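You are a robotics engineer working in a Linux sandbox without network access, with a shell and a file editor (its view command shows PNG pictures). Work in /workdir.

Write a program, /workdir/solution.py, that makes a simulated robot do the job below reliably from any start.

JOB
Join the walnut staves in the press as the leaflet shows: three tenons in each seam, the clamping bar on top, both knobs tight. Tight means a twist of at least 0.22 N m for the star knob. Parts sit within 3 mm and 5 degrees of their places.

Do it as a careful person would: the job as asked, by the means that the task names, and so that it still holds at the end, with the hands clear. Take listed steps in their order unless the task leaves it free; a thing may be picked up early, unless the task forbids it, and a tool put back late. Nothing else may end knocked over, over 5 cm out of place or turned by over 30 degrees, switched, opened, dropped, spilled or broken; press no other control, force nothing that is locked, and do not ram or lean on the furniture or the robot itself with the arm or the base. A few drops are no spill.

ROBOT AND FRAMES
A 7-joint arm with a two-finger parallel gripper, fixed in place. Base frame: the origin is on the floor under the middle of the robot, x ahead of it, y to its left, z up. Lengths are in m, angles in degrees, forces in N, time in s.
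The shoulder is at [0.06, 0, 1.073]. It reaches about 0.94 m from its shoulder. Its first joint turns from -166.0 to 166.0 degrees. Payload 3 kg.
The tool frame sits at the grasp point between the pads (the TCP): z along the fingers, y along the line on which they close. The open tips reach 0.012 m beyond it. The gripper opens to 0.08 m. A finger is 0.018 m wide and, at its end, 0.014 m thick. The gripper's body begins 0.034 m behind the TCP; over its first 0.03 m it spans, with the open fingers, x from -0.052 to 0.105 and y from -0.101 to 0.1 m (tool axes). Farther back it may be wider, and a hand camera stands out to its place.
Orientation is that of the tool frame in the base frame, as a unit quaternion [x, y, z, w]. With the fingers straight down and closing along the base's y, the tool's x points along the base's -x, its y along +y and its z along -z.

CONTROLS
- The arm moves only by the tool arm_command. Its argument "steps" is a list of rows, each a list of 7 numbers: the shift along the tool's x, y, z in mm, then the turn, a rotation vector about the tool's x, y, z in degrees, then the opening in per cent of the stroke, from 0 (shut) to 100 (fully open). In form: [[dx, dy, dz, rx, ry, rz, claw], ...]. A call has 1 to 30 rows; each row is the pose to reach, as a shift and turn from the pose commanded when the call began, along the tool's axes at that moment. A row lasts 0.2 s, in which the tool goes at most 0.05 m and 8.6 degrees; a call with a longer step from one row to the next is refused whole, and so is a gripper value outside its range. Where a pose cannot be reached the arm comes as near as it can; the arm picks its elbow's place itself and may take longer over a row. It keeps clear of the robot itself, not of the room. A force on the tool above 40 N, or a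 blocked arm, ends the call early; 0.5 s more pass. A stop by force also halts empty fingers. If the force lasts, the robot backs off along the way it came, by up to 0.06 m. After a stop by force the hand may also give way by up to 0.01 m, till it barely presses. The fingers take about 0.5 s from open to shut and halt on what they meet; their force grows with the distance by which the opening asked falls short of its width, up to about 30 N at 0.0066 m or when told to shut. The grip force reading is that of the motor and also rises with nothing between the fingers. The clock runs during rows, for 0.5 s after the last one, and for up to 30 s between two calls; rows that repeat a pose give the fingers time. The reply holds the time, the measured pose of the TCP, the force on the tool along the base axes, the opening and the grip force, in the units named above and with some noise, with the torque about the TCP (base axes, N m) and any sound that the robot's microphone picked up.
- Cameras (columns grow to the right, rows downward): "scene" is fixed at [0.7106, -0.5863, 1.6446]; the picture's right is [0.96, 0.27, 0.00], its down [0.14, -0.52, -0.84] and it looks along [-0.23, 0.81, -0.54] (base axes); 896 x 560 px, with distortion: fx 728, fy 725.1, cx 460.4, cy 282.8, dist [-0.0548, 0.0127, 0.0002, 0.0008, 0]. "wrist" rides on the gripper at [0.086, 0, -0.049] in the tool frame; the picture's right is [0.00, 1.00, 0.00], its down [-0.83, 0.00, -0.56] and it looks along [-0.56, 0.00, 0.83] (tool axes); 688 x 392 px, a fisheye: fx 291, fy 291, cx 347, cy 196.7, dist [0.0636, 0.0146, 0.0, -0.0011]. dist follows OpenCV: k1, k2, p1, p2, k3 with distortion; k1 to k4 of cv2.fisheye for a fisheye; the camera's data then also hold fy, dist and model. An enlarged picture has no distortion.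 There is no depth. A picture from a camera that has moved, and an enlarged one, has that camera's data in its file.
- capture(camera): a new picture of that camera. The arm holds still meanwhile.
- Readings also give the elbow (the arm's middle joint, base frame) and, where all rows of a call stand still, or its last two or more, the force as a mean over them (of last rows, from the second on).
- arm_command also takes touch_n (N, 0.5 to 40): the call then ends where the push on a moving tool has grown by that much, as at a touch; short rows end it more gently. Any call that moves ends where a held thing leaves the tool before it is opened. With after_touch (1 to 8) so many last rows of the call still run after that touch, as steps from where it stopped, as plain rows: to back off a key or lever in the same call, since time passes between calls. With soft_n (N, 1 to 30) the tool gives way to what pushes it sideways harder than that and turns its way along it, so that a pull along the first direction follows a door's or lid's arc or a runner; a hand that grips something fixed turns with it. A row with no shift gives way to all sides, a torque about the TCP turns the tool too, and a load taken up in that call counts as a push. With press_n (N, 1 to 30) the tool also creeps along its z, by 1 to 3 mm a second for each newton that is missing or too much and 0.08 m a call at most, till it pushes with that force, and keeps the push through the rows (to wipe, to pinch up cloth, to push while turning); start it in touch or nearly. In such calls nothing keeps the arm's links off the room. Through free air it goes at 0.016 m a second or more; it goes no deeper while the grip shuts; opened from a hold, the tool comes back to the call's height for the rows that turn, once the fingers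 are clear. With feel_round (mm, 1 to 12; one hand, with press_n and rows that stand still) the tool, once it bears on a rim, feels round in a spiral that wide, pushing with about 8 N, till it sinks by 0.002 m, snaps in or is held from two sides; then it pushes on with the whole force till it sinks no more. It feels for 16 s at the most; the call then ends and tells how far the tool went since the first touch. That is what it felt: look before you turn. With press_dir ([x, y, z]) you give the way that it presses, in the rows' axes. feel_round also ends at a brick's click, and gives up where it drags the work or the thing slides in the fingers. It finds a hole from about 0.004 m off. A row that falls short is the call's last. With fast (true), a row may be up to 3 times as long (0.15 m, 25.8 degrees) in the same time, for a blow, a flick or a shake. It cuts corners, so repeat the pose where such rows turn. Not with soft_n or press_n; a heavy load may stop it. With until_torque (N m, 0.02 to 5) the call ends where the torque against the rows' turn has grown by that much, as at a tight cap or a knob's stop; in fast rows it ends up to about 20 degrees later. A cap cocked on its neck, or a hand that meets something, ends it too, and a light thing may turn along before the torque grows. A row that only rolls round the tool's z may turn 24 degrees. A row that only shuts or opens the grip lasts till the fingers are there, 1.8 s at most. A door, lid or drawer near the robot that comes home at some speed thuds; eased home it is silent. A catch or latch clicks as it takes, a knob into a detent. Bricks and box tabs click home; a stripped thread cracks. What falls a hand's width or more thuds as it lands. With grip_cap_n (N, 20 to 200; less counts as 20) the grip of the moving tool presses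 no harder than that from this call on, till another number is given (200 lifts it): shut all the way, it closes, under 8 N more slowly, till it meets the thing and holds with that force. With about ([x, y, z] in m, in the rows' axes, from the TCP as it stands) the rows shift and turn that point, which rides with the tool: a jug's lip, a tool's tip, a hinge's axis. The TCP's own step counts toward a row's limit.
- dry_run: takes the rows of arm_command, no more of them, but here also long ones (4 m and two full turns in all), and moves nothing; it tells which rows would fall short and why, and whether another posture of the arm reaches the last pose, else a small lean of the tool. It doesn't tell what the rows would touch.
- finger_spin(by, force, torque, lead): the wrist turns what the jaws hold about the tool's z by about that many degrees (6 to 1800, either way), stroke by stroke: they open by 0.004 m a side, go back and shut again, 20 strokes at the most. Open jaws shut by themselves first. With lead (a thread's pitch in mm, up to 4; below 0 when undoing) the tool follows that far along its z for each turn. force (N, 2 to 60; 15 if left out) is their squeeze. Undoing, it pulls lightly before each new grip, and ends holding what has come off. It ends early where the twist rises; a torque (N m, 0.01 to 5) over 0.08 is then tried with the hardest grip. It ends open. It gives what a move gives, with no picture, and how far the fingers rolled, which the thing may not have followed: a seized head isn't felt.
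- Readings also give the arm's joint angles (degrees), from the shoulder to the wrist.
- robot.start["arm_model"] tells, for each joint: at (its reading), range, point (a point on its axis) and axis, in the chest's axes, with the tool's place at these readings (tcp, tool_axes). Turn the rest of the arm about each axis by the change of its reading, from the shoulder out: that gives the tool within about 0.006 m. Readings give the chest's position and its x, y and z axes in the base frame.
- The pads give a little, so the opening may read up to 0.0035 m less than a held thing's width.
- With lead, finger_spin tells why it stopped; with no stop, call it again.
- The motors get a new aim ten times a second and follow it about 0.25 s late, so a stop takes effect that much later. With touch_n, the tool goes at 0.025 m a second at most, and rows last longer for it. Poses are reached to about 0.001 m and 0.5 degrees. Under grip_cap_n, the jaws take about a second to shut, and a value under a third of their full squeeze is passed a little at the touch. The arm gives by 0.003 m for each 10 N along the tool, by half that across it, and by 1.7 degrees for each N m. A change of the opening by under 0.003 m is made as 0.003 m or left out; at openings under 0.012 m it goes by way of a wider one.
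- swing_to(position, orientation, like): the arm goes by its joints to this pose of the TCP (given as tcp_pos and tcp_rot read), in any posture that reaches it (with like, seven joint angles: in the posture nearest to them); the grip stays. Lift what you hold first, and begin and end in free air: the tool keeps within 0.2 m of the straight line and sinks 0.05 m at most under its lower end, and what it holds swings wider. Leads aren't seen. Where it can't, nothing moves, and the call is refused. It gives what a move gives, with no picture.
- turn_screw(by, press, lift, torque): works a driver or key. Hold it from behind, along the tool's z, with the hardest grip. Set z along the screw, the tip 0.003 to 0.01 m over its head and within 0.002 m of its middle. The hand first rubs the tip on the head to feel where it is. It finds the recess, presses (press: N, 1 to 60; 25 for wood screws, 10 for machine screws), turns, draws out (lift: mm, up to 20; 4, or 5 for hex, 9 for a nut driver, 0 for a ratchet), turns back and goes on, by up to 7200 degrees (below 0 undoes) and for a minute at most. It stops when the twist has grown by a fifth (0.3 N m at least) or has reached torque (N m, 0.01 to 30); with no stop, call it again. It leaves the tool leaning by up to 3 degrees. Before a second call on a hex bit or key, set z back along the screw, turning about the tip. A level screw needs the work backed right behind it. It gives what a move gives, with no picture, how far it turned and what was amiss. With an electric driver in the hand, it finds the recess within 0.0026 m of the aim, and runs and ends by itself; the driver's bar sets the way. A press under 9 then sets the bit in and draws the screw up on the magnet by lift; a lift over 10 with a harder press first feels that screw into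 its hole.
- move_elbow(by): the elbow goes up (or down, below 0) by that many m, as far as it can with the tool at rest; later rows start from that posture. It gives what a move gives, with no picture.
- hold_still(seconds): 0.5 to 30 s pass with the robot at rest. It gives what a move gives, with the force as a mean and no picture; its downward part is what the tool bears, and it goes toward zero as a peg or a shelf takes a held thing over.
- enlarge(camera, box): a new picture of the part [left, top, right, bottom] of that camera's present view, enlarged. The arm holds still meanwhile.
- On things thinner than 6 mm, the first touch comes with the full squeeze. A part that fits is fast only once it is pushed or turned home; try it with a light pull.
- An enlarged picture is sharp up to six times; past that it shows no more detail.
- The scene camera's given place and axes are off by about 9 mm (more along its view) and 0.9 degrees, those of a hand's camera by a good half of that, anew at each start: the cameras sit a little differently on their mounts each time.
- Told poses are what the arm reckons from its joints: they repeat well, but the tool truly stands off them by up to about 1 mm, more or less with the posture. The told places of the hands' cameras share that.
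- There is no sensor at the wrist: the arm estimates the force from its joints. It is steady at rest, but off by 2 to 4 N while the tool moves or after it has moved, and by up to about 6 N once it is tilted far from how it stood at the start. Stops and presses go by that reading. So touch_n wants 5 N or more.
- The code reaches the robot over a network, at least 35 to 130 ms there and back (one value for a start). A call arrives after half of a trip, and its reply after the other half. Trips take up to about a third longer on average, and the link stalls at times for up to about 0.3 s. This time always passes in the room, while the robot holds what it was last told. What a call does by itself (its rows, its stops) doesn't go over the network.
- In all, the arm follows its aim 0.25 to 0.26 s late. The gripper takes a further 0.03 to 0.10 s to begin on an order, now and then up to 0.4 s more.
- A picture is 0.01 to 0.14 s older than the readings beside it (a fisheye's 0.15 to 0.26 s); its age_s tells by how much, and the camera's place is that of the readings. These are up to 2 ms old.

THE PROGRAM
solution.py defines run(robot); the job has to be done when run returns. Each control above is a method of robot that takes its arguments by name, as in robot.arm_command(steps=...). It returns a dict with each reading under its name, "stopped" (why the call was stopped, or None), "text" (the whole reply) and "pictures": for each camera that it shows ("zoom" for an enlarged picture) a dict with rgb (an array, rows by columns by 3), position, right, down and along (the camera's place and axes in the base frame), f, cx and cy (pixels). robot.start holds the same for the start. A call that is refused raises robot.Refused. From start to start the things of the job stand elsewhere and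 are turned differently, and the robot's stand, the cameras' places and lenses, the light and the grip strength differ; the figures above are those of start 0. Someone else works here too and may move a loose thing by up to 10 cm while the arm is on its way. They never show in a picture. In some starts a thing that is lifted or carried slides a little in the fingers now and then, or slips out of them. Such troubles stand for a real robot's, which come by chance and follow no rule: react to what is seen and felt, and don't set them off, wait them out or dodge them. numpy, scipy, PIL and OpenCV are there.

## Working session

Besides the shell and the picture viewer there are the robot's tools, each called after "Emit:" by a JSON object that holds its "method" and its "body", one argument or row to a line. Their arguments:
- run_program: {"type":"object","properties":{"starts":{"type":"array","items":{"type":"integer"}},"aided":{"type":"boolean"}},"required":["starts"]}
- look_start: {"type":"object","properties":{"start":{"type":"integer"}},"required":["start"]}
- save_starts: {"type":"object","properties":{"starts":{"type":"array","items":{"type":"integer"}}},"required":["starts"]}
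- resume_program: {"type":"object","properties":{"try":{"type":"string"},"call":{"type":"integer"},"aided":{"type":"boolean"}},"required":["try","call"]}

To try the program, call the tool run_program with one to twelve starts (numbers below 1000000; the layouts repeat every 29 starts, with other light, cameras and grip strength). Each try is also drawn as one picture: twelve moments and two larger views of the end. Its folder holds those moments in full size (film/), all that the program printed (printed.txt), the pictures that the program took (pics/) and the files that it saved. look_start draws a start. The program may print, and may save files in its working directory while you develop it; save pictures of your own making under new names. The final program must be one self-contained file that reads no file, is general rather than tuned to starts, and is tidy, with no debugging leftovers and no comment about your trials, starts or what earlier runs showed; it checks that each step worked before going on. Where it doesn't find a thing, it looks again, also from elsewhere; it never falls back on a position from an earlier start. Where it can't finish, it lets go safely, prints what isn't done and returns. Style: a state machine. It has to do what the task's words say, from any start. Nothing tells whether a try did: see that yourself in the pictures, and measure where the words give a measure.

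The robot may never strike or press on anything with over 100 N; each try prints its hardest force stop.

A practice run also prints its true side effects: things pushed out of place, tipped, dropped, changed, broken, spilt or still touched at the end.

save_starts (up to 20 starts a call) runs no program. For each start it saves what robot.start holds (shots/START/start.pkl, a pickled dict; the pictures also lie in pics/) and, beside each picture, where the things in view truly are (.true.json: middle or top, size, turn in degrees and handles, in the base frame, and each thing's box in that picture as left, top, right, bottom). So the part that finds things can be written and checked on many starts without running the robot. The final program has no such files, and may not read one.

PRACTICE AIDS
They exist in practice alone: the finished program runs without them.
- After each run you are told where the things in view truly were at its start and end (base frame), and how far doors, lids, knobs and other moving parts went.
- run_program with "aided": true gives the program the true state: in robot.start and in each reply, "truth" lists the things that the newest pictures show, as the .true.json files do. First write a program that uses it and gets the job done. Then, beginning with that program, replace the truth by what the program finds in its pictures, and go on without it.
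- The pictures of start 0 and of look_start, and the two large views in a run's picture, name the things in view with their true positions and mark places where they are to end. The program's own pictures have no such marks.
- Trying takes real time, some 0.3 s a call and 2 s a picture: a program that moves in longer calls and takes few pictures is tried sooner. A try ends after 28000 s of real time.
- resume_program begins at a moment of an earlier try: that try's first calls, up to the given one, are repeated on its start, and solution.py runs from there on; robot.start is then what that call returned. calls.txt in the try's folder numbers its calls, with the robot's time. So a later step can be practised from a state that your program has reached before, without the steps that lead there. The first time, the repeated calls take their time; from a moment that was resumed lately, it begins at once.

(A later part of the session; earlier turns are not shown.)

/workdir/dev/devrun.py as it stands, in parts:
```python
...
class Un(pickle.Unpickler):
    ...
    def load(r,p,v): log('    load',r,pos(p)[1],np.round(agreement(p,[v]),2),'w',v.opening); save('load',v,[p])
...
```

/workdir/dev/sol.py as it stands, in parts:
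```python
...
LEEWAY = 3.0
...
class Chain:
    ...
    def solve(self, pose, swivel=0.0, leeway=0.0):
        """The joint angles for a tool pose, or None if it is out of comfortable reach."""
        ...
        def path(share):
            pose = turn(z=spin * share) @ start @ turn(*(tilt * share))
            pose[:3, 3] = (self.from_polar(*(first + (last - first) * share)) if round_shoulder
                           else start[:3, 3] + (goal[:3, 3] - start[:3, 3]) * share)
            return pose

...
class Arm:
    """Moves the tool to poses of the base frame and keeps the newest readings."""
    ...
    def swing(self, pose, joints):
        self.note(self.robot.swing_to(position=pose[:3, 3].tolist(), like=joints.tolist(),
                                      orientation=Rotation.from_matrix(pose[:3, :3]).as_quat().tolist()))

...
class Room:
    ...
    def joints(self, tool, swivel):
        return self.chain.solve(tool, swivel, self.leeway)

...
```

Emit:
{"method": "run_program", "body": {
  "starts": [221,226,227,228,229,230,231,232,233,234,235,236]
}}

```text
start 221: the program ran to its end; ended at 1373 s after 580 calls; force stops 0; side effects: none; picture: runs/052_start221/film.png
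truly, at the start (base frame, m): outer walnut stave middle [0.469, 0.316, 0.768], turned -174.0 degrees; small loose tenon middle [0.454, -0.291, 0.772], turned -107.0 degrees; small loose tenon middle [0.5, -0.305, 0.772], turned -107.0 degrees; small loose tenon middle [0.546, -0.319, 0.772], turned -107.0 degrees; inner walnut stave middle [0.5, 0.49, 0.768], turned 156.0 degrees; small loose tenon middle [0.442, -0.332, 0.772], turned -107.0 degrees; small loose tenon middle [0.488, -0.345, 0.772], turned -107.0 degrees; small loose tenon middle [0.533, -0.359, 0.772], turned -107.0 degrees; inner walnut stave middle [0.539, -0.19, 0.768], turned -6.0 degrees; small loose tenon middle [0.429, -0.372, 0.772], turned -107.0 degrees; small loose tenon middle [0.475, -0.386, 0.772], turned -107.0 degrees; small loose tenon middle [0.521, -0.4, 0.772], turned -107.0 degrees; outer walnut stave middle [0.507, 0.388, 0.768], turned 0.0 degrees; maple clamping bar middle [0.464, 0.075, 0.751], turned -88.0 degrees; star knob middle [0.396, 0.246, 0.751], turned -51.0 degrees; star knob middle [0.373, 0.104, 0.751], turned -113.0 degrees
truly, at the end (base frame, m): outer walnut stave middle [0.562, 0.059, 0.786], turned 90.0 degrees; inner walnut stave middle [0.563, 0.06, 0.898], turned 90.0 degrees; inner walnut stave middle [0.563, 0.06, 0.842], turned -90.0 degrees; outer walnut stave middle [0.563, 0.06, 0.954], turned -90.0 degrees; maple clamping bar middle [0.563, 0.06, 0.993], turned -90.0 degrees; star knob middle [0.562, -0.114, 1.015], turned -144.0 degrees; star knob middle [0.562, 0.234, 1.015], turned 0.0 degrees
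Trouble in state lift: the arm was stopped: stopped in row 6: the held thing left the tool; the commanded pose is now the measured one
The panel is joined and both knobs are tight.

start 226: the program ran to its end; ended at 1505 s after 641 calls; force stops 0; side effects: none; picture: runs/052_start226/film.png
truly, at the start (base frame, m): outer walnut stave middle [0.229, 0.719, 0.768], turned 44.0 degrees; small loose tenon middle [0.697, 0.243, 0.772], turned -35.0 degrees; small loose tenon middle [0.724, 0.283, 0.772], turned -35.0 degrees; small loose tenon middle [0.751, 0.322, 0.772], turned -35.0 degrees; inner walnut stave middle [0.094, 0.833, 0.768], turned -172.0 degrees; small loose tenon middle [0.731, 0.219, 0.772], turned -35.0 degrees; small loose tenon middle [0.759, 0.259, 0.772], turned -35.0 degrees; small loose tenon middle [0.786, 0.298, 0.772], turned -35.0 degrees; inner walnut stave middle [0.682, 0.369, 0.768], turned -131.0 degrees; small loose tenon middle [0.766, 0.196, 0.772], turned -35.0 degrees; small loose tenon middle [0.793, 0.235, 0.772], turned -35.0 degrees; small loose tenon middle [0.82, 0.274, 0.772], turned -35.0 degrees; outer walnut stave middle [0.189, 0.74, 0.768], turned 45.0 degrees; maple clamping bar middle [0.385, 0.462, 0.751], turned 137.0 degrees; star knob middle [0.486, 0.688, 0.751], turned 64.0 degrees; star knob middle [0.55, 0.198, 0.751], turned 75.0 degrees
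truly, at the end (base frame, m): outer walnut stave middle [0.461, 0.546, 0.786], turned -45.0 degrees; inner walnut stave middle [0.462, 0.546, 0.898], turned 135.0 degrees; inner walnut stave middle [0.461, 0.547, 0.842], turned 135.0 degrees; outer walnut stave middle [0.462, 0.547, 0.954], turned -45.0 degrees; maple clamping bar middle [0.461, 0.546, 0.993], turned 135.0 degrees; star knob middle [0.338, 0.669, 1.015], turned -76.0 degrees; star knob middle [0.584, 0.423, 1.015], turned 55.0 degrees
Trouble in state carry: the arm was stopped: stopped in row 12: the held thing left the tool; the commanded pose is now the measured one
Trouble in state carry: the arm was stopped: stopped in row 3: the held thing left the tool; the commanded pose is now the measured one
The panel is joined and both knobs are tight.

start 227: the program ran to its end; ended at 1640 s after 726 calls; force stops 0; side effects: none; picture: runs/052_start227/film.png
truly, at the start (base frame, m): outer walnut stave middle [0.385, 0.603, 0.768], turned -36.0 degrees; small loose tenon middle [0.485, 0.212, 0.772], turned -44.0 degrees; small loose tenon middle [0.518, 0.246, 0.772], turned -44.0 degrees; small loose tenon middle [0.551, 0.281, 0.772], turned -44.0 degrees; inner walnut stave middle [-0.008, 0.805, 0.768], turned -145.0 degrees; small loose tenon middle [0.515, 0.182, 0.772], turned -44.0 degrees; small loose tenon middle [0.548, 0.217, 0.772], turned -44.0 degrees; small loose tenon middle [0.582, 0.251, 0.772], turned -44.0 degrees; inner walnut stave middle [0.565, 0.375, 0.768], turned 47.0 degrees; small loose tenon middle [0.545, 0.153, 0.772], turned -44.0 degrees; small loose tenon middle [0.578, 0.188, 0.772], turned -44.0 degrees; small loose tenon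 middle [0.612, 0.222, 0.772], turned -44.0 degrees; outer walnut stave middle [0.108, 0.762, 0.768], turned 54.0 degrees; maple clamping bar middle [0.28, 0.42, 0.751], turned -43.0 degrees; star knob middle [0.066, 0.547, 0.751], turned -179.0 degrees; star knob middle [0.699, 0.38, 0.751], turned 125.0 degrees
truly, at the end (base frame, m): outer walnut stave middle [0.356, 0.51, 0.786], turned -45.0 degrees; inner walnut stave middle [0.355, 0.511, 0.898], turned 135.0 degrees; inner walnut stave middle [0.355, 0.512, 0.842], turned -45.0 degrees; outer walnut stave middle [0.355, 0.511, 0.954], turned -45.0 degrees; maple clamping bar middle [0.355, 0.511, 0.993], turned -45.0 degrees; star knob middle [0.232, 0.634, 1.015], turned -104.0 degrees; star knob middle [0.478, 0.388, 1.015], turned 81.0 degrees
Trouble in state carry: the arm was stopped: stopped in row 8: the held thing left the tool; the commanded pose is now the measured one
Trouble in state lift: the arm was stopped: stopped in row 5: the held thing left the tool; the commanded pose is now the measured one
The panel is joined and both knobs are tight.

start 228: the program ran to its end; ended at 1374 s after 558 calls; force stops 0; side effects: none; picture: runs/052_start228/film.png
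truly, at the start (base frame, m): outer walnut stave middle [0.158, 0.604, 0.768], turned 44.0 degrees; small loose tenon middle [0.531, 0.147, 0.772], turned -60.0 degrees; small loose tenon middle [0.572, 0.172, 0.772], turned -60.0 degrees; small loose tenon middle [0.614, 0.196, 0.772], turned -60.0 degrees; inner walnut stave middle [0.033, 0.814, 0.768], turned -164.0 degrees; small loose tenon middle [0.552, 0.111, 0.772], turned -60.0 degrees; small loose tenon middle [0.593, 0.135, 0.772], turned -60.0 degrees; small loose tenon middle [0.635, 0.16, 0.772], turned -60.0 degrees; inner walnut stave middle [0.594, 0.438, 0.768], turned 102.0 degrees; small loose tenon middle [0.573, 0.075, 0.772], turned -60.0 degrees; small loose tenon middle [0.615, 0.099, 0.772], turned -60.0 degrees; small loose tenon middle [0.656, 0.124, 0.772], turned -60.0 degrees; outer walnut stave middle [0.123, 0.66, 0.768], turned 36.0 degrees; maple clamping bar middle [0.326, 0.39, 0.751], turned -45.0 degrees; star knob middle [0.202, 0.417, 0.751], turned -10.0 degrees; star knob middle [0.34, 0.26, 0.751], turned 92.0 degrees
truly, at the end (base frame, m): outer walnut stave middle [0.391, 0.475, 0.786], turned -45.0 degrees; inner walnut stave middle [0.392, 0.474, 0.898], turned 135.0 degrees; inner walnut stave middle [0.392, 0.475, 0.842], turned 135.0 degrees; outer walnut stave middle [0.391, 0.475, 0.954], turned -45.0 degrees; maple clamping bar middle [0.391, 0.475, 0.993], turned 135.0 degrees; star knob middle [0.513, 0.352, 1.015], turned -18.0 degrees; star knob middle [0.267, 0.598, 1.015], turned 165.0 degrees
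The panel is joined and both knobs are tight.

start 229: the program ran to its end; ended at 1389 s after 558 calls; force stops 0; side effects: none; picture: runs/052_start229/film.png
truly, at the start (base frame, m): outer walnut stave middle [0.173, 0.631, 0.768], turned 52.0 degrees; small loose tenon middle [0.571, 0.125, 0.772], turned -39.0 degrees; small loose tenon middle [0.601, 0.162, 0.772], turned -39.0 degrees; small loose tenon middle [0.631, 0.2, 0.772], turned -39.0 degrees; inner walnut stave middle [0.01, 0.748, 0.768], turned 17.0 degrees; small loose tenon middle [0.603, 0.099, 0.772], turned -39.0 degrees; small loose tenon middle [0.634, 0.136, 0.772], turned -39.0 degrees; small loose tenon middle [0.664, 0.173, 0.772], turned -39.0 degrees; inner walnut stave middle [0.592, 0.409, 0.768], turned -46.0 degrees; small loose tenon middle [0.636, 0.072, 0.772], turned -39.0 degrees; small loose tenon middle [0.666, 0.11, 0.772], turned -39.0 degrees; small loose tenon middle [0.696, 0.147, 0.772], turned -39.0 degrees; outer walnut stave middle [0.118, 0.67, 0.768], turned 46.0 degrees; maple clamping bar middle [0.351, 0.348, 0.751], turned -42.0 degrees; star knob middle [0.167, 0.409, 0.751], turned 43.0 degrees; star knob middle [0.453, 0.124, 0.751], turned -96.0 degrees
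truly, at the end (base frame, m): outer walnut stave middle [0.39, 0.476, 0.786], turned -45.0 degrees; inner walnut stave middle [0.39, 0.476, 0.842], turned -45.0 degrees; inner walnut stave middle [0.391, 0.476, 0.898], turned -45.0 degrees; outer walnut stave middle [0.391, 0.476, 0.954], turned -45.0 degrees; maple clamping bar middle [0.391, 0.476, 0.993], turned -45.0 degrees; star knob middle [0.513, 0.352, 1.015], turned -28.0 degrees; star knob middle [0.267, 0.598, 1.015], turned -15.0 degrees
The panel is joined and both knobs are tight.

start 230: the program ran to its end; ended at 1312 s after 540 calls; force stops 0; side effects: none; picture: runs/052_start230/film.png
truly, at the start (base frame, m): outer walnut stave middle [0.226, 0.653, 0.768], turned 50.0 degrees; small loose tenon middle [0.539, 0.164, 0.772], turned -69.0 degrees; small loose tenon middle [0.584, 0.181, 0.772], turned -69.0 degrees; small loose tenon middle [0.629, 0.198, 0.772], turned -69.0 degrees; inner walnut stave middle [0.043, 0.847, 0.768], turned 20.0 degrees; small loose tenon middle [0.554, 0.124, 0.772], turned -69.0 degrees; small loose tenon middle [0.599, 0.142, 0.772], turned -69.0 degrees; small loose tenon middle [0.644, 0.159, 0.772], turned -69.0 degrees; inner walnut stave middle [0.459, 0.611, 0.768], turned 144.0 degrees; small loose tenon middle [0.57, 0.085, 0.772], turned -69.0 degrees; small loose tenon middle [0.614, 0.102, 0.772], turned -69.0 degrees; small loose tenon middle [0.659, 0.12, 0.772], turned -69.0 degrees; outer walnut stave middle [0.147, 0.678, 0.768], turned 40.0 degrees; maple clamping bar middle [0.4, 0.41, 0.751], turned -46.0 degrees; star knob middle [0.349, 0.35, 0.751], turned -124.0 degrees; star knob middle [0.258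, 0.403, 0.751], turned 131.0 degrees
truly, at the end (base frame, m): outer walnut stave middle [0.426, 0.51, 0.786], turned -45.0 degrees; inner walnut stave middle [0.426, 0.511, 0.898], turned -45.0 degrees; inner walnut stave middle [0.425, 0.511, 0.842], turned 135.0 degrees; outer walnut stave middle [0.426, 0.511, 0.954], turned -45.0 degrees; maple clamping bar middle [0.426, 0.511, 0.993], turned 135.0 degrees; star knob middle [0.549, 0.388, 1.015], turned 154.0 degrees; star knob middle [0.303, 0.634, 1.015], turned -165.0 degrees
The panel is joined and both knobs are tight.

start 231: the program ran to its end; ended at 959 s after 499 calls; force stops 0; side effects: none; picture: runs/052_start231/film.png
truly, at the start (base frame, m): outer walnut stave middle [0.238, 0.681, 0.768], turned 41.0 degrees; small loose tenon middle [0.562, 0.226, 0.772], turned -59.0 degrees; small loose tenon middle [0.603, 0.251, 0.772], turned -59.0 degrees; small loose tenon middle [0.644, 0.275, 0.772], turned -59.0 degrees; inner walnut stave middle [0.07, 0.801, 0.768], turned -168.0 degrees; small loose tenon middle [0.584, 0.19, 0.772], turned -59.0 degrees; small loose tenon middle [0.625, 0.215, 0.772], turned -59.0 degrees; small loose tenon middle [0.666, 0.239, 0.772], turned -59.0 degrees; inner walnut stave middle [0.847, 0.424, 0.768], turned -29.0 degrees; small loose tenon middle [0.605, 0.154, 0.772], turned -59.0 degrees; small loose tenon middle [0.646, 0.179, 0.772], turned -59.0 degrees; small loose tenon middle [0.688, 0.203, 0.772], turned -59.0 degrees; outer walnut stave middle [0.199, 0.74, 0.768], turned 49.0 degrees; maple clamping bar middle [0.406, 0.448, 0.751], turned -42.0 degrees; star knob middle [0.529, 0.68, 0.751], turned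 169.0 degrees; star knob middle [0.345, 0.376, 0.751], turned 27.0 degrees
truly, at the end (base frame, m): outer walnut stave middle [0.461, 0.546, 0.786], turned -45.0 degrees; small loose tenon middle [0.562, 0.226, 0.772], turned -59.0 degrees; small loose tenon middle [0.603, 0.251, 0.772], turned -59.0 degrees; small loose tenon middle [0.644, 0.275, 0.772], turned -59.0 degrees; inner walnut stave middle [0.46, 0.546, 0.842], turned 135.0 degrees; small loose tenon middle [0.531, 0.474, 0.869], turned -45.0 degrees; small loose tenon middle [0.46, 0.546, 0.869], turned -45.0 degrees; small loose tenon middle [0.389, 0.617, 0.869], turned 135.0 degrees; inner walnut stave middle [0.443, 0.379, 0.768], turned -44.0 degrees; outer walnut stave middle [0.199, 0.74, 0.768], turned 49.0 degrees; maple clamping bar middle [0.787, 0.192, 0.751], turned -135.0 degrees; star knob middle [0.22, 0.589, 0.751], turned 135.0 degrees; star knob middle [0.345, 0.376, 0.751], turned 27.0 degrees
Trouble in state lift: the arm was stopped: stopped in row 6: the held thing left the tool; the commanded pose is now the measured one
Trouble in state grasp: the fingers missed the inner stave
Trouble in state carry: it found no way there; nothing moved
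Trouble in state carry: it found no way there; nothing moved
Trouble in state carry: it found no way there; nothing moved
Trouble in state carry: it found no way there; nothing moved
Trouble in state carry: it found no way there; nothing moved
Trouble in state carry: it found no way there; nothing moved
Trouble in state carry: it found no way there; nothing moved
Trouble in state carry: it found no way there; nothing moved
Trouble in state carry: it found no way there; nothing moved
Trouble in state carry: it found no way there; nothing moved
Trouble in state carry: it found no way there; nothing moved
Trouble in state carry: it found no way there; nothing moved
Trouble in state carry: it found no way there; nothing moved
Trouble in state carry: it found no way there; nothing moved
Trouble in state carry: it found no way there; nothing moved
Trouble in state carry: it found no way there; nothing moved
Trouble in state carry: it found no way there; nothing moved
Trouble in state carry: it found no way there; nothing moved
Trouble in state carry: it found no way there; nothing moved
Trouble in state carry: it found no way there; nothing moved
Trouble in state carry: it found no way there; nothing moved
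Trouble in state carry: it found no way there; nothing moved
Trouble in state carry: it found no way there; nothing moved
Trouble in state carry: it found no way there; nothing moved
Trouble in state carry: it found no way there; nothing moved
Trouble in state carry: it found no way there; nothing moved
Trouble in state carry: it found no way there; nothing moved
Trouble in state carry: it found no way there; nothing moved
Trouble in state carry: the inner stave has left the fingers
Trouble in state give_up: the inner stave has left the fingers
Not fitted: inner stave, tenon, tenon, tenon, last outer stave, bar, knob, knob
The knobs are not tight.

start 232: the program ran to its end; ended at 1367 s after 582 calls; force stops 0; side effects: none; picture: runs/052_start232/film.png
truly, at the start (base frame, m): outer walnut stave middle [0.226, 0.735, 0.768], turned 49.0 degrees; small loose tenon middle [0.663, 0.353, 0.772], turned -43.0 degrees; small loose tenon middle [0.696, 0.389, 0.772], turned -43.0 degrees; small loose tenon middle [0.728, 0.424, 0.772], turned -43.0 degrees; inner walnut stave middle [0.079, 0.833, 0.768], turned 35.0 degrees; small loose tenon middle [0.694, 0.325, 0.772], turned -43.0 degrees; small loose tenon middle [0.727, 0.36, 0.772], turned -43.0 degrees; small loose tenon middle [0.759, 0.396, 0.772], turned -43.0 degrees; inner walnut stave middle [0.562, 0.357, 0.768], turned 41.0 degrees; small loose tenon middle [0.725, 0.297, 0.772], turned -43.0 degrees; small loose tenon middle [0.758, 0.332, 0.772], turned -43.0 degrees; small loose tenon middle [0.79, 0.367, 0.772], turned -43.0 degrees; outer walnut stave middle [0.193, 0.798, 0.768], turned 49.0 degrees; maple clamping bar middle [0.366, 0.494, 0.751], turned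 -48.0 degrees; star knob middle [0.205, 0.531, 0.751], turned -28.0 degrees; star knob middle [0.387, 0.362, 0.751], turned 141.0 degrees
truly, at the end (base frame, m): outer walnut stave middle [0.426, 0.582, 0.786], turned -45.0 degrees; inner walnut stave middle [0.426, 0.582, 0.898], turned -45.0 degrees; inner walnut stave middle [0.426, 0.582, 0.842], turned -45.0 degrees; outer walnut stave middle [0.426, 0.582, 0.954], turned -46.0 degrees; maple clamping bar middle [0.426, 0.582, 0.993], turned 135.0 degrees; star knob middle [0.549, 0.458, 1.015], turned -37.0 degrees; star knob middle [0.303, 0.704, 1.015], turned -178.0 degrees
The panel is joined and both knobs are tight.

start 233: the program ran to its end; ended at 1305 s after 543 calls; force stops 0; side effects: none; picture: runs/052_start233/film.png
truly, at the start (base frame, m): outer walnut stave middle [0.503, 0.344, 0.768], turned -2.0 degrees; small loose tenon middle [0.531, -0.336, 0.772], turned -55.0 degrees; small loose tenon middle [0.571, -0.308, 0.772], turned -55.0 degrees; small loose tenon middle [0.61, -0.281, 0.772], turned -55.0 degrees; inner walnut stave middle [0.545, 0.509, 0.768], turned -13.0 degrees; small loose tenon middle [0.555, -0.37, 0.772], turned -55.0 degrees; small loose tenon middle [0.595, -0.343, 0.772], turned -55.0 degrees; small loose tenon middle [0.634, -0.315, 0.772], turned -55.0 degrees; inner walnut stave middle [0.627, -0.209, 0.768], turned 0.0 degrees; small loose tenon middle [0.58, -0.405, 0.772], turned -55.0 degrees; small loose tenon middle [0.619, -0.377, 0.772], turned -55.0 degrees; small loose tenon middle [0.658, -0.35, 0.772], turned -55.0 degrees; outer walnut stave middle [0.49, 0.418, 0.768], turned 5.0 degrees; maple clamping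 bar middle [0.467, 0.081, 0.751], turned -91.0 degrees; star knob middle [0.4, 0.216, 0.751], turned -140.0 degrees; star knob middle [0.375, 0.033, 0.751], turned -55.0 degrees
truly, at the end (base frame, m): outer walnut stave middle [0.562, 0.06, 0.786], turned -90.0 degrees; inner walnut stave middle [0.562, 0.06, 0.842], turned -90.0 degrees; inner walnut stave middle [0.563, 0.06, 0.898], turned 90.0 degrees; outer walnut stave middle [0.563, 0.06, 0.954], turned -90.0 degrees; maple clamping bar middle [0.562, 0.06, 0.993], turned -90.0 degrees; star knob middle [0.562, 0.234, 1.015], turned -62.0 degrees; star knob middle [0.562, -0.114, 1.015], turned -59.0 degrees
The panel is joined and both knobs are tight.

start 234: the program ran to its end; ended at 1356 s after 560 calls; force stops 0; side effects: none; picture: runs/052_start234/film.png
truly, at the start (base frame, m): outer walnut stave middle [0.146, 0.58, 0.768], turned -130.0 degrees; small loose tenon middle [0.595, 0.166, 0.772], turned -41.0 degrees; small loose tenon middle [0.626, 0.202, 0.772], turned -41.0 degrees; small loose tenon middle [0.658, 0.239, 0.772], turned -41.0 degrees; inner walnut stave middle [0.032, 0.674, 0.768], turned 51.0 degrees; small loose tenon middle [0.627, 0.139, 0.772], turned -41.0 degrees; small loose tenon middle [0.658, 0.175, 0.772], turned -41.0 degrees; small loose tenon middle [0.689, 0.211, 0.772], turned -41.0 degrees; inner walnut stave middle [0.558, 0.25, 0.768], turned 43.0 degrees; small loose tenon middle [0.659, 0.111, 0.772], turned -41.0 degrees; small loose tenon middle [0.69, 0.148, 0.772], turned -41.0 degrees; small loose tenon middle [0.721, 0.184, 0.772], turned -41.0 degrees; outer walnut stave middle [0.099, 0.631, 0.768],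 turned 46.0 degrees; maple clamping bar middle [0.288, 0.35, 0.751], turned -48.0 degrees; star knob middle [0.17, 0.355, 0.751], turned 113.0 degrees; star knob middle [0.488, 0.079, 0.751], turned -58.0 degrees
truly, at the end (base frame, m): outer walnut stave middle [0.355, 0.44, 0.786], turned 135.0 degrees; inner walnut stave middle [0.356, 0.44, 0.842], turned -45.0 degrees; inner walnut stave middle [0.356, 0.44, 0.898], turned -45.0 degrees; outer walnut stave middle [0.356, 0.441, 0.954], turned -45.0 degrees; maple clamping bar middle [0.354, 0.44, 0.993], turned -45.0 degrees; star knob middle [0.232, 0.563, 1.015], turned -107.0 degrees; star knob middle [0.478, 0.317, 1.015], turned -65.0 degrees
The panel is joined and both knobs are tight.

start 235: the program ran to its end; ended at 1413 s after 562 calls; force stops 0; side effects: none; picture: runs/052_start235/film.png
truly, at the start (base frame, m): outer walnut stave middle [0.155, 0.672, 0.768], turned 44.0 degrees; small loose tenon middle [0.592, 0.225, 0.772], turned -49.0 degrees; small loose tenon middle [0.628, 0.257, 0.772], turned -49.0 degrees; small loose tenon middle [0.664, 0.289, 0.772], turned -49.0 degrees; inner walnut stave middle [0.027, 0.822, 0.768], turned 46.0 degrees; small loose tenon middle [0.62, 0.194, 0.772], turned -49.0 degrees; small loose tenon middle [0.656, 0.226, 0.772], turned -49.0 degrees; small loose tenon middle [0.692, 0.257, 0.772], turned -49.0 degrees; inner walnut stave middle [0.597, 0.348, 0.768], turned 53.0 degrees; small loose tenon middle [0.648, 0.162, 0.772], turned -49.0 degrees; small loose tenon middle [0.684, 0.194, 0.772], turned -49.0 degrees; small loose tenon middle [0.72, 0.226, 0.772], turned -49.0 degrees; outer walnut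 stave middle [0.094, 0.742, 0.768], turned 43.0 degrees; maple clamping bar middle [0.29, 0.473, 0.751], turned -44.0 degrees; star knob middle [0.332, 0.736, 0.751], turned 84.0 degrees; star knob middle [0.269, 0.401, 0.751], turned 20.0 degrees
truly, at the end (base frame, m): outer walnut stave middle [0.391, 0.546, 0.786], turned -45.0 degrees; inner walnut stave middle [0.391, 0.546, 0.898], turned -45.0 degrees; inner walnut stave middle [0.391, 0.546, 0.842], turned 135.0 degrees; outer walnut stave middle [0.391, 0.547, 0.954], turned -45.0 degrees; maple clamping bar middle [0.391, 0.546, 0.993], turned 135.0 degrees; star knob middle [0.513, 0.423, 1.015], turned 15.0 degrees
The panel is joined and both knobs are tight.

start 236: the program ran to its end; ended at 1407 s after 583 calls; force stops 0; side effects: none; picture: runs/052_start236/film.png
truly, at the start (base frame, m): outer walnut stave middle [0.121, 0.706, 0.768], turned 38.0 degrees; small loose tenon middle [0.527, 0.196, 0.772], turned -18.0 degrees; small loose tenon middle [0.542, 0.242, 0.772], turned -18.0 degrees; small loose tenon middle [0.556, 0.288, 0.772], turned -18.0 degrees; inner walnut stave middle [-0.022, 0.798, 0.768], turned 38.0 degrees; small loose tenon middle [0.567, 0.184, 0.772], turned -18.0 degrees; small loose tenon middle [0.582, 0.229, 0.772], turned -18.0 degrees; small loose tenon middle [0.596, 0.275, 0.772], turned -18.0 degrees; inner walnut stave middle [0.509, 0.372, 0.768], turned 57.0 degrees; small loose tenon middle [0.607, 0.171, 0.772], turned -18.0 degrees; small loose tenon middle [0.622, 0.217, 0.772], turned -18.0 degrees; small loose tenon middle [0.636, 0.262, 0.772], turned -18.0 degrees; outer walnut stave middle [0.065,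 0.752, 0.768], turned 41.0 degrees; maple clamping bar middle [0.243, 0.481, 0.751], turned -45.0 degrees; star knob middle [0.277, 0.325, 0.751], turned -60.0 degrees; star knob middle [0.181, 0.452, 0.751], turned -9.0 degrees
truly, at the end (base frame, m): outer walnut stave middle [0.319, 0.547, 0.786], turned -45.0 degrees; inner walnut stave middle [0.319, 0.547, 0.842], turned -45.0 degrees; inner walnut stave middle [0.32, 0.547, 0.898], turned -45.0 degrees; outer walnut stave middle [0.32, 0.547, 0.954], turned -45.0 degrees; maple clamping bar middle [0.32, 0.546, 0.993], turned 135.0 degrees; star knob middle [0.443, 0.423, 1.015], turned -46.0 degrees; star knob middle [0.197, 0.669, 1.015], turned 105.0 degrees
The panel is joined and both knobs are tight.
```

View /workdir/runs/052_start231/film.png

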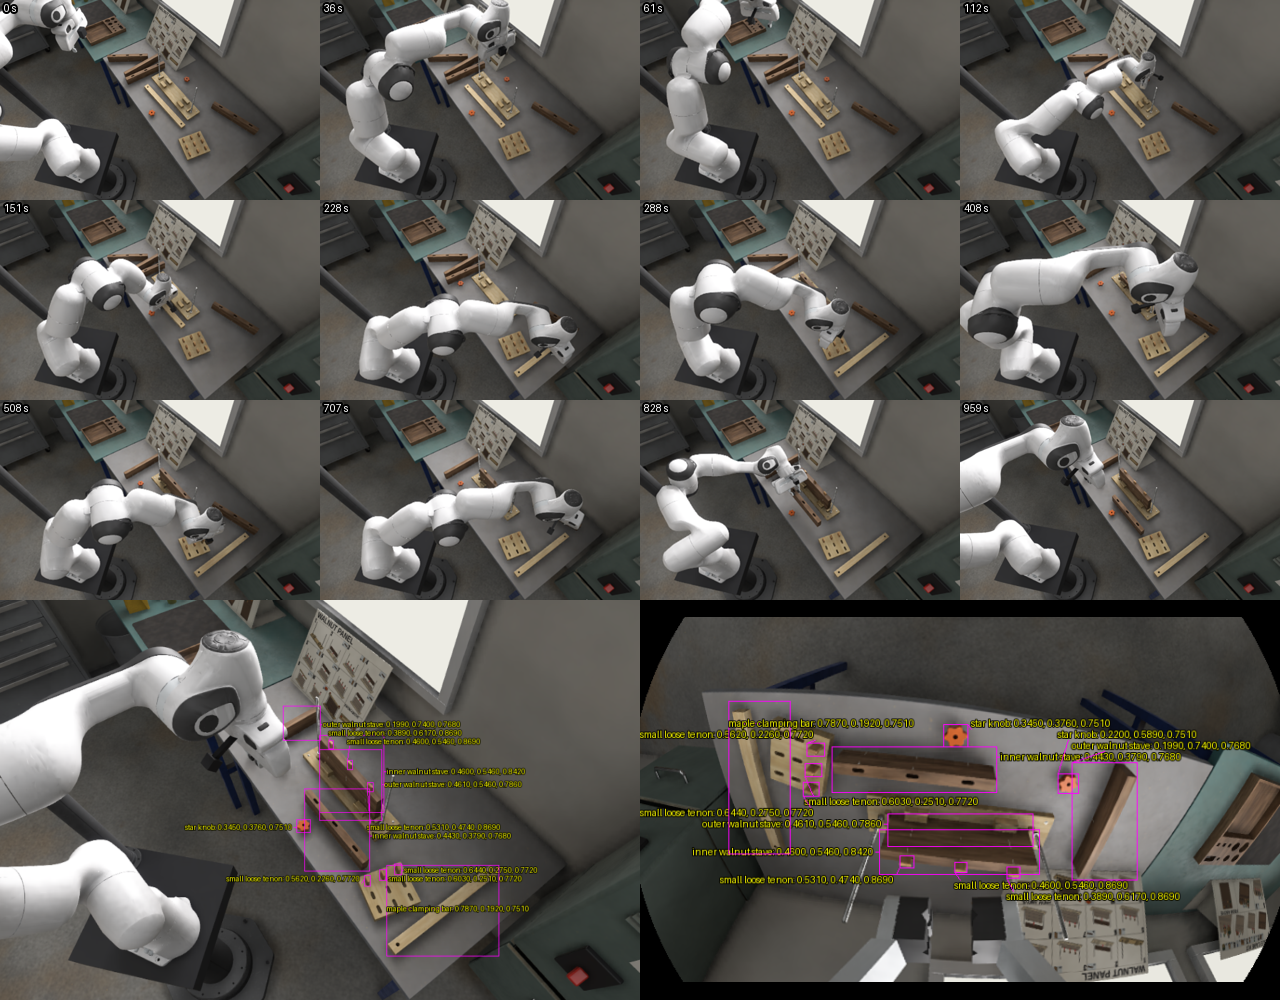

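```bash
cd /workdir; sed -n '340,420p' runs/052_start231/calls.txt | awk '{printf "%s:%s:%s ", $1,$2,substr($4,1,3)}'; echo; tail -3 runs/052_start231/calls.txt; sed -n 1,175p src/40_arm.py; sed -n 232,261p src/40_arm.py; python3 - <<'EOF'
import cv2
i=cv2.imread('/workdir/runs/052_start235/film.png'); cv2.imwrite('/tmp/e235.png',i[600:])
EOF
```

```text
340:709.0:arm 341:709.1:enl 342:711.8:arm 343:713.2:arm 344:713.3:enl 345:727.1:arm 346:728.3:swi 347:729.4:swi 348:730.5:swi 349:731.7:arm 350:732.9:arm 351:734.7:arm 352:735.7:swi 353:735.8:enl 354:741.3:arm 355:743.2:arm 356:745.0:arm 357:745.1:enl 358:748.4:arm 359:749.8:arm 360:751.2:arm 361:752.6:arm 362:753.8:swi 363:754.9:swi 364:756.0:swi 365:757.1:swi 366:758.2:swi 367:762.9:arm 368:763.1:enl 369:766.9:arm 370:768.4:swi 371:771.3:arm 372:771.4:enl 373:774.3:arm 374:777.2:arm 375:777.3:enl 376:780.2:arm 377:783.1:arm 378:783.2:enl 379:786.3:arm 380:789.2:arm 381:789.3:enl 382:792.2:arm 383:795.1:arm 384:795.2:enl 385:798.1:arm 386:801.1:arm 387:801.2:enl 388:804.2:arm 389:807.1:arm 390:807.2:enl 391:810.2:arm 392:813.0:arm 393:813.1:enl 394:816.0:arm 395:818.9:arm 396:819.0:enl 397:821.8:arm 398:824.7:arm 399:824.8:enl 400:827.9:arm 401:830.8:arm 402:830.9:enl 403:833.9:arm 404:836.8:arm 405:836.9:enl 406:839.8:arm 407:842.7:arm 408:842.8:enl 409:845.8:arm 410:848.6:arm 411:848.7:enl 412:851.9:arm 413:854.8:arm 414:854.9:enl 415:858.0:arm 416:860.9:arm 417:861.0:enl 418:864.2:arm 419:867.1:arm 420:867.2:enl 
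469 956.2 s swing_to
470 957.5 s swing_to
471 958.9 s arm_command
# ---------------------------------------------------------------- the arm


class Trouble(Exception):
    """A step did not work out; the state machine decides what follows."""


STRIDE, TOUCH_STRIDE, CREEP_STRIDE, TURN_STRIDE = 44 * MM, 5 * MM, 0.6 * MM, 7.6
LEEWAY = 3.0

# Up to a hub; on through poses of the tool, with the elbow up, or through postures; down to the goal with a swivel.
Route = collections.namedtuple("Route", "hub poses postures goal swivel")


def paced(path, stride):
    """Poses along a path (a function of 0 to 1), at most a stride apart, that start and end gently."""
    shares = np.linspace(0, 1, 13)
    marks = [path(share) for share in shares]
    steps = np.array([twist_of(inverse(a) @ b) for a, b in zip(marks, marks[1:])])
    cost = np.maximum(np.linalg.norm(steps[:, :3], axis=1) / stride, np.linalg.norm(steps[:, 3:], axis=1) / TURN_STRIDE)
    spent = np.r_[0, np.cumsum(cost + 1e-6)]
    for count in itertools.count(1):
        pace = np.minimum(1, (np.minimum(np.arange(count), np.arange(count)[::-1]) + 0.8) / 2.4)
        if pace.sum() >= spent[-1]:
            return [path(share) for share in np.interp(np.cumsum(pace) / pace.sum() * spent[-1], spent, shares)]


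def straight(start, goal, stride=STRIDE):
    twist = twist_of(inverse(start) @ goal)
    return paced(lambda share: start @ from_twist(twist * share), stride)


class Chain:
    """The arm's kinematics, for postures with the elbow up. The swivel, the third joint's angle, sets it aside."""

    LIMIT_MARGIN = np.array([5, 5, 5, 1.5, 5, 5, 4])
    LEAST_BEND = 46.0
    FREE = [0, 1, 3, 4, 5, 6]

    def __init__(self, start):
        model = start["arm_model"]
        chest = shift(*start["chest position"])
        chest[:3, :3] = np.array(start["chest axes"]).T
        self.at = np.array(model["at"], float)
        self.low, self.high = np.array(model["range"], float).T + [self.LIMIT_MARGIN, -self.LIMIT_MARGIN]
        self.low[3] = self.LEAST_BEND
        self.point = apply(chest, model["point"])
        self.axis = unit(model["axis"]) @ chest[:3, :3].T
        tool = shift(*model["tcp"])
        tool[:3, :3] = Rotation.from_matrix(np.array(model["tool_axes"]).T).as_matrix()
        self.tool = chest @ tool
        self.shoulder = self.point[0]

    def place(self, joints):
        """The tool's pose, and each joint's point and axis."""
        turns = Rotation.from_rotvec(self.axis * (joints - self.at)[:, None], degrees=True).as_matrix()
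        pose, points, axes = np.eye(4), np.zeros((7, 3)), np.zeros((7, 3))
        for k in range(7):
            points[k], axes[k] = pose[:3, :3] @ self.point[k] + pose[:3, 3], pose[:3, :3] @ self.axis[k]
            link = np.eye(4)
            link[:3, :3], link[:3, 3] = turns[k], self.point[k] - turns[k] @ self.point[k]
            pose = pose @ link
        return pose @ self.tool, points, axes

    def polar(self, point):
        """A point's bearing from the shoulder, its distance from it on the level, and its height."""
        x, y = point[:2] - self.shoulder[:2]
        return np.array([math.degrees(math.atan2(y, x)), math.hypot(x, y), point[2]])

    def from_polar(self, bearing, distance, height):
        return np.array([self.shoulder[0] + distance * math.cos(math.radians(bearing)),
                         self.shoulder[1] + distance * math.sin(math.radians(bearing)), height])

    def may_reach(self, pose):
        """A quick test of the wrist's distance from the shoulder."""
        crown = pose[:3, 3] - 0.21 * pose[:3, 2] - self.shoulder
        along = crown @ pose[:3, 2]
        aside = math.sqrt(crown @ crown - along ** 2)
        return math.hypot(*crown[:2]) > 0.15 and math.hypot(aside - 0.088, along) < 0.715

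    def solve(self, pose, swivel=0.0, leeway=0.0):
        """The joint angles for a tool pose, or None if it is out of comfortable reach."""
        roll, low, high = self.roll(pose), self.low - leeway, self.high + np.minimum(leeway, self.LIMIT_MARGIN)
        if not (self.may_reach(pose) and low[6] + 6 < roll < high[6] - 6):
            return None
        bearing, distance, _ = self.polar(pose[:3, 3] - 0.21 * pose[:3, 2])
        joints = np.array([bearing - 0.7 * swivel, 150 * (distance - 0.5), swivel, 205 - 165 * distance, 0, 55, roll])
        for _ in range(14):
            tool, points, axes = self.place(joints)
            askew = Rotation.from_matrix(pose[:3, :3] @ tool[:3, :3].T).as_rotvec()
            error = np.r_[pose[:3, 3] - tool[:3, 3], 0.3 * askew]
            if np.linalg.norm(error) < 1 * MM:
                wrist_may_flip = abs(joints[4]) > 70 and joints[5] < 15
                return joints if np.all((joints >= low) & (joints <= high)) and not wrist_may_flip else None
            slope = np.hstack([np.cross(axes, tool[:3, 3] - points), 0.3 * axes])[self.FREE]
            step = np.degrees(np.linalg.solve(slope @ slope.T + 1e-4 * np.eye(6), slope @ error))
            joints[self.FREE] += step * min(1.0, 25 / np.abs(step).max())
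        return None

    def roll(self, pose):
        """Roughly the angle of the last joint at a tool pose."""
        return wrap(self.polar(pose[:3, 3] - 0.21 * pose[:3, 2])[0] - heading_of(pose) + 225) - 45

    def sweep(self, start, goal, round_shoulder=False):
        """A way on which the hand turns in the sense that its last joint allows."""
        first, last = self.polar(start[:3, 3]), self.polar(goal[:3, 3])
        estimate = last[0] - first[0] - (self.roll(goal) - self.roll(start))
        spin = estimate + wrap(heading_of(goal) - heading_of(start) - estimate)
        tilt = twist_of(inverse(start) @ turn(z=-spin) @ goal)[3:]

        def path(share):
            pose = turn(z=spin * share) @ start @ turn(*(tilt * share))
            pose[:3, 3] = (self.from_polar(*(first + (last - first) * share)) if round_shoulder
                           else start[:3, 3] + (goal[:3, 3] - start[:3, 3]) * share)
            return pose

        return paced(path, STRIDE)

    def limbs(self, joints):
        """Balls (x, y, z, radius) that fill the wrist and the forearm."""
        tool, points, axes = self.place(joints)
        elbow, wrist, sideways = points[3], points[5], axes[5]
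        flange, crown = apply(tool, [(0, 0, -0.13), (0, 0, -0.25)])
        capsules = [(flange, crown, 0.047), ((flange + 2 * crown) / 3, wrist, 0.052),
                    (wrist, wrist + 0.085 * sideways, 0.055),
                    (wrist + 0.08 * sideways, wrist - 0.22 * axes[4] + 0.03 * sideways, 0.045),
                    (wrist - 0.22 * axes[4], elbow, 0.065)]
        return np.vstack([np.column_stack([np.linspace(start, end, 6), np.full(6, radius)])
                          for start, end, radius in capsules])


class Arm:
    """Moves the tool to poses of the base frame and keeps the newest readings."""

    FULL_OPENING = 0.08
    ROWS = 30
    SWIVEL_LEAD = 1.05

    def __init__(self, robot):
        self.robot = robot
        self.chain = Chain(robot.start)
        self.note(robot.start)
        self.opening, self.swivel = self.width, 0.0

    def note(self, reply):
        self.pose = shift(*reply["tcp_pos"])
        self.pose[:3, :3] = Rotation.from_quat(reply["tcp_rot"]).as_matrix()
        self.joints = np.array(reply["joint angles"], float)
        self.width, self.moment = reply["width"], np.array(reply["moment"], float)
        self.stopped = reply["stopped"] or next((name for name in reply if name.startswith("out of reach")), None)

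    def command(self, moves, **options):
        """One call, through poses given in the tool's frame as it stands."""
        claw = 100 * min(max(self.opening / self.FULL_OPENING, 0.0), 1.0)
        rows = [[*(twist[:3] / MM), *twist[3:], claw] for twist in map(twist_of, moves)]
        self.note(self.robot.arm_command(steps=np.round(rows, 3).tolist(), **options))

    def follow(self, poses, rest=0, **options):
        """Goes through the poses, one to a row, and rests for some rows. Tells whether it came to the end."""
        poses = [self.pose, *poses, *poses[-1:] * rest]
        while len(poses) > 1:
            back = inverse(poses[0])
            moves = [back @ pose for pose in poses[1:self.ROWS + 1]]
            moves = list(itertools.takewhile(lambda move: np.trace(move[:3, :3]) > -0.9, moves))
            self.command(moves, **options)
            if self.stopped:
                return False
            poses = poses[len(moves):]
        return True

    def move(self, *goals, rest=0, stride=STRIDE):
        """Straight moves through free air."""
        legs = zip([self.pose, *goals], goals)
        self.run_freely([pose for start, goal in legs for pose in straight(start, goal, stride)], rest)

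    def set_elbow(self, swivel):
        """Brings the elbow to where the planner reckons with it, in steps so small that the tool stays."""
        self.swivel, chain, pose = swivel, self.chain, self.pose
        swivel *= self.SWIVEL_LEAD
        joints = chain.solve(pose, swivel, LEEWAY)
        if joints is None or np.linalg.norm(chain.place(joints)[1][3] - chain.place(self.joints)[1][3]) < 0.025:
            return
        stray = np.linalg.norm(chain.place((joints + self.joints) / 2)[0][:3, 3] - pose[:3, 3])
        for step in np.linspace(self.joints[2], swivel, 1 + math.ceil(math.sqrt(stray / 0.005)))[1:]:
            like = chain.solve(pose, step, LEEWAY)
            if like is not None:
                self.swing(pose, like)

    def unwind(self):
        """Rolls the hand back if its joint has come to a stop, and fetches the elbow, which then strays."""
        if not self.chain.low[6] + 3 < self.joints[6] < self.chain.high[6] - 3:
            self.roll(math.copysign(60, -self.joints[6]), touch_n=8.0)
            self.set_elbow(self.swivel)

    def run_freely(self, poses, rest=0):
        if not self.follow(poses, rest):
            raise Trouble(f"the arm was stopped: {self.stopped}")

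    def rest(self, rows=2):
        if rows:
            self.command([np.eye(4)] * rows)

    def set_opening(self, opening, rows=2):
        self.opening = opening
        self.rest(rows)
```

View /tmp/e235.png

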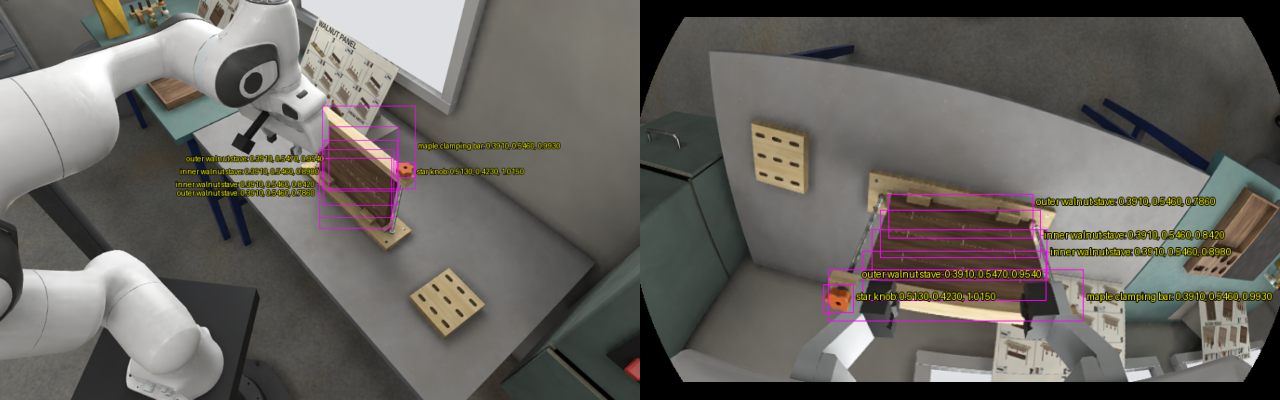

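```bash
cd /workdir && ls runs/052_start235/film | tr '\n' ' '; python3 - <<'EOF'
import cv2,numpy as np,glob
fs=sorted(glob.glob('/workdir/runs/052_start235/film/*.png'))[-3:]
P=sorted(glob.glob('/workdir/runs/052_start231/pics/*_zoom.png'))
print(fs,P[-1])
import os
sel=[p for p in P if 330<=int(os.path.basename(p).split('_')[0])<=400][:16]
S=np.zeros((330+2*190,1560,3),np.uint8)
for k,f in enumerate(fs):
    i=cv2.resize(cv2.imread(f),(520,325)); S[:325,520*k:520*k+520]=i
for k,f in enumerate(sel):
    i=cv2.resize(cv2.imread(f),(188,188)); cv2.putText(i,os.path.basename(f)[:3],(2,14),0,0.5,(0,255,255),1); S[330+190*(k//8):330+190*(k//8)+188,190*(k%8):190*(k%8)+188]=i
cv2.imwrite('/tmp/m.png',S)
EOF
cat > solution.py <<'EOF'
import sys; sys.path.insert(0,'/workdir/dev')
def run(robot):
    import numpy as np, pickle, sol
    from sol import Arm, Rotation, LEEWAY
    np.set_printoptions(precision=3,suppress=True,linewidth=200)
    s=robot.start
    print({k:s[k] for k in ('tcp_pos','tcp_rot','joint angles','width','elbow')})
    st=pickle.load(open('/workdir/runs/051_start218/rec.pkl','rb'))[0]
    class R:
        start=dict(s,arm_model=s.get('arm_model',st['arm_model']))
        def __getattr__(self,n): return getattr(robot,n)
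    print('own model','arm_model' in s, st['arm_model']['range'])
    arm=Arm(R()); arm.opening=0.0; ch=arm.chain
    pose=arm.pose
    for d in (0,5,10,15,25,35):
        step=arm.joints[2]-np.sign(arm.joints[2])*d if d==0 else j0-np.sign(j0)*d
        if d==0: j0=arm.joints[2]
        like=ch.solve(pose,step,LEEWAY)
        try:
            if like is not None: arm.swing(pose,like)
            print(d,like,'->',arm.joints)
        except robot.Refused as e: print(d,like,'REFUSED',e)
EOF
```

```text
00_0s.png 01_41s.png 02_83s.png 03_155s.png 04_223s.png 05_315s.png 06_437s.png 07_603s.png 08_785s.png 09_973s.png 10_1191s.png 11_1413s.png ['/workdir/runs/052_start235/film/09_973s.png', '/workdir/runs/052_start235/film/10_1191s.png', '/workdir/runs/052_start235/film/11_1413s.png'] /workdir/runs/052_start231/pics/529_zoom.png
```

Emit:
{"method": "resume_program", "body": {
  "try": "052_start231",
  "call": 376
}}

```text
start 231: the program ran to its end; ended at 787 s after 5 calls; force stops 0; side effects: pn stave2 is still touched; picture: runs/053_start231/film.png
truly, at the start (base frame, m): outer walnut stave middle [0.238, 0.681, 0.768], turned 41.0 degrees; small loose tenon middle [0.562, 0.226, 0.772], turned -59.0 degrees; small loose tenon middle [0.603, 0.251, 0.772], turned -59.0 degrees; small loose tenon middle [0.644, 0.275, 0.772], turned -59.0 degrees; inner walnut stave middle [0.07, 0.801, 0.768], turned -168.0 degrees; small loose tenon middle [0.584, 0.19, 0.772], turned -59.0 degrees; small loose tenon middle [0.625, 0.215, 0.772], turned -59.0 degrees; small loose tenon middle [0.666, 0.239, 0.772], turned -59.0 degrees; inner walnut stave middle [0.847, 0.424, 0.768], turned -29.0 degrees; small loose tenon middle [0.605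, 0.154, 0.772], turned -59.0 degrees; small loose tenon middle [0.646, 0.179, 0.772], turned -59.0 degrees; small loose tenon middle [0.688, 0.203, 0.772], turned -59.0 degrees; outer walnut stave middle [0.199, 0.74, 0.768], turned 49.0 degrees; maple clamping bar middle [0.406, 0.448, 0.751], turned -42.0 degrees; star knob middle [0.529, 0.68, 0.751], turned 169.0 degrees; star knob middle [0.345, 0.376, 0.751], turned 27.0 degrees
truly, at the end (base frame, m): outer walnut stave middle [0.461, 0.546, 0.786], turned -45.0 degrees; small loose tenon middle [0.562, 0.226, 0.772], turned -59.0 degrees; small loose tenon middle [0.603, 0.251, 0.772], turned -59.0 degrees; small loose tenon middle [0.644, 0.275, 0.772], turned -59.0 degrees; inner walnut stave middle [0.46, 0.546, 0.842], turned 135.0 degrees; small loose tenon middle [0.531, 0.474, 0.869], turned -45.0 degrees; small loose tenon middle [0.46, 0.546, 0.869], turned -45.0 degrees; small loose tenon middle [0.389, 0.617, 0.869], turned 135.0 degrees; inner walnut stave middle [0.418, 0.39, 0.858], turned -45.0 degrees; outer walnut stave middle [0.199, 0.74, 0.768], turned 49.0 degrees; maple clamping bar middle [0.787, 0.192, 0.751], turned -135.0 degrees; star knob middle [0.345, 0.376, 0.751], turned 27.0 degrees; tenon holder middle [0.625, 0.215, 0.752], turned -59.0 degrees
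{'tcp_pos': [0.3637, 0.4447, 0.893], 'tcp_rot': [0.852, -0.354, 0.357, 0.148], 'joint angles': [-42.8, -74.0, 102.4, 117.3, 32.3, 61.9, -91.7], 'width': 0.0239, 'elbow': [-0.1121, 0.269, 1.1431]}
own model True [[-164.0, 164.0], [-99.0, 99.0], [-164.0, 164.0], [6.0, 174.0], [-164.0, 164.0], [-33.0, 179.0], [-209.0, 119.0]]
0 [-42.772 -74.086 102.4   117.348  32.489  61.983 -91.76 ] -> [-43.1 -72.7 102.9 117.5  31.   61.3 -90.9]
5 [-40.875 -86.277  97.4   116.044  44.609  68.852 -99.372] -> [-41.3 -82.6  98.9 116.4  41.1  66.6 -97.3]
10 None -> [-41.3 -82.6  98.9 116.4  41.1  66.6 -97.3]
15 [  3.822  79.865  87.4   112.449 -98.629 126.329 -24.087] REFUSED it found no way there; nothing moved
25 [  6.284  62.62   77.4   112.32  -85.69  111.31  -23.561] REFUSED it found no way there; nothing moved
35 [ 11.2    49.407  67.4   112.747 -76.039  99.461 -25.173] -> [ 11.7  48.2  66.5 112.8 -75.   98.3 -25.3]
```

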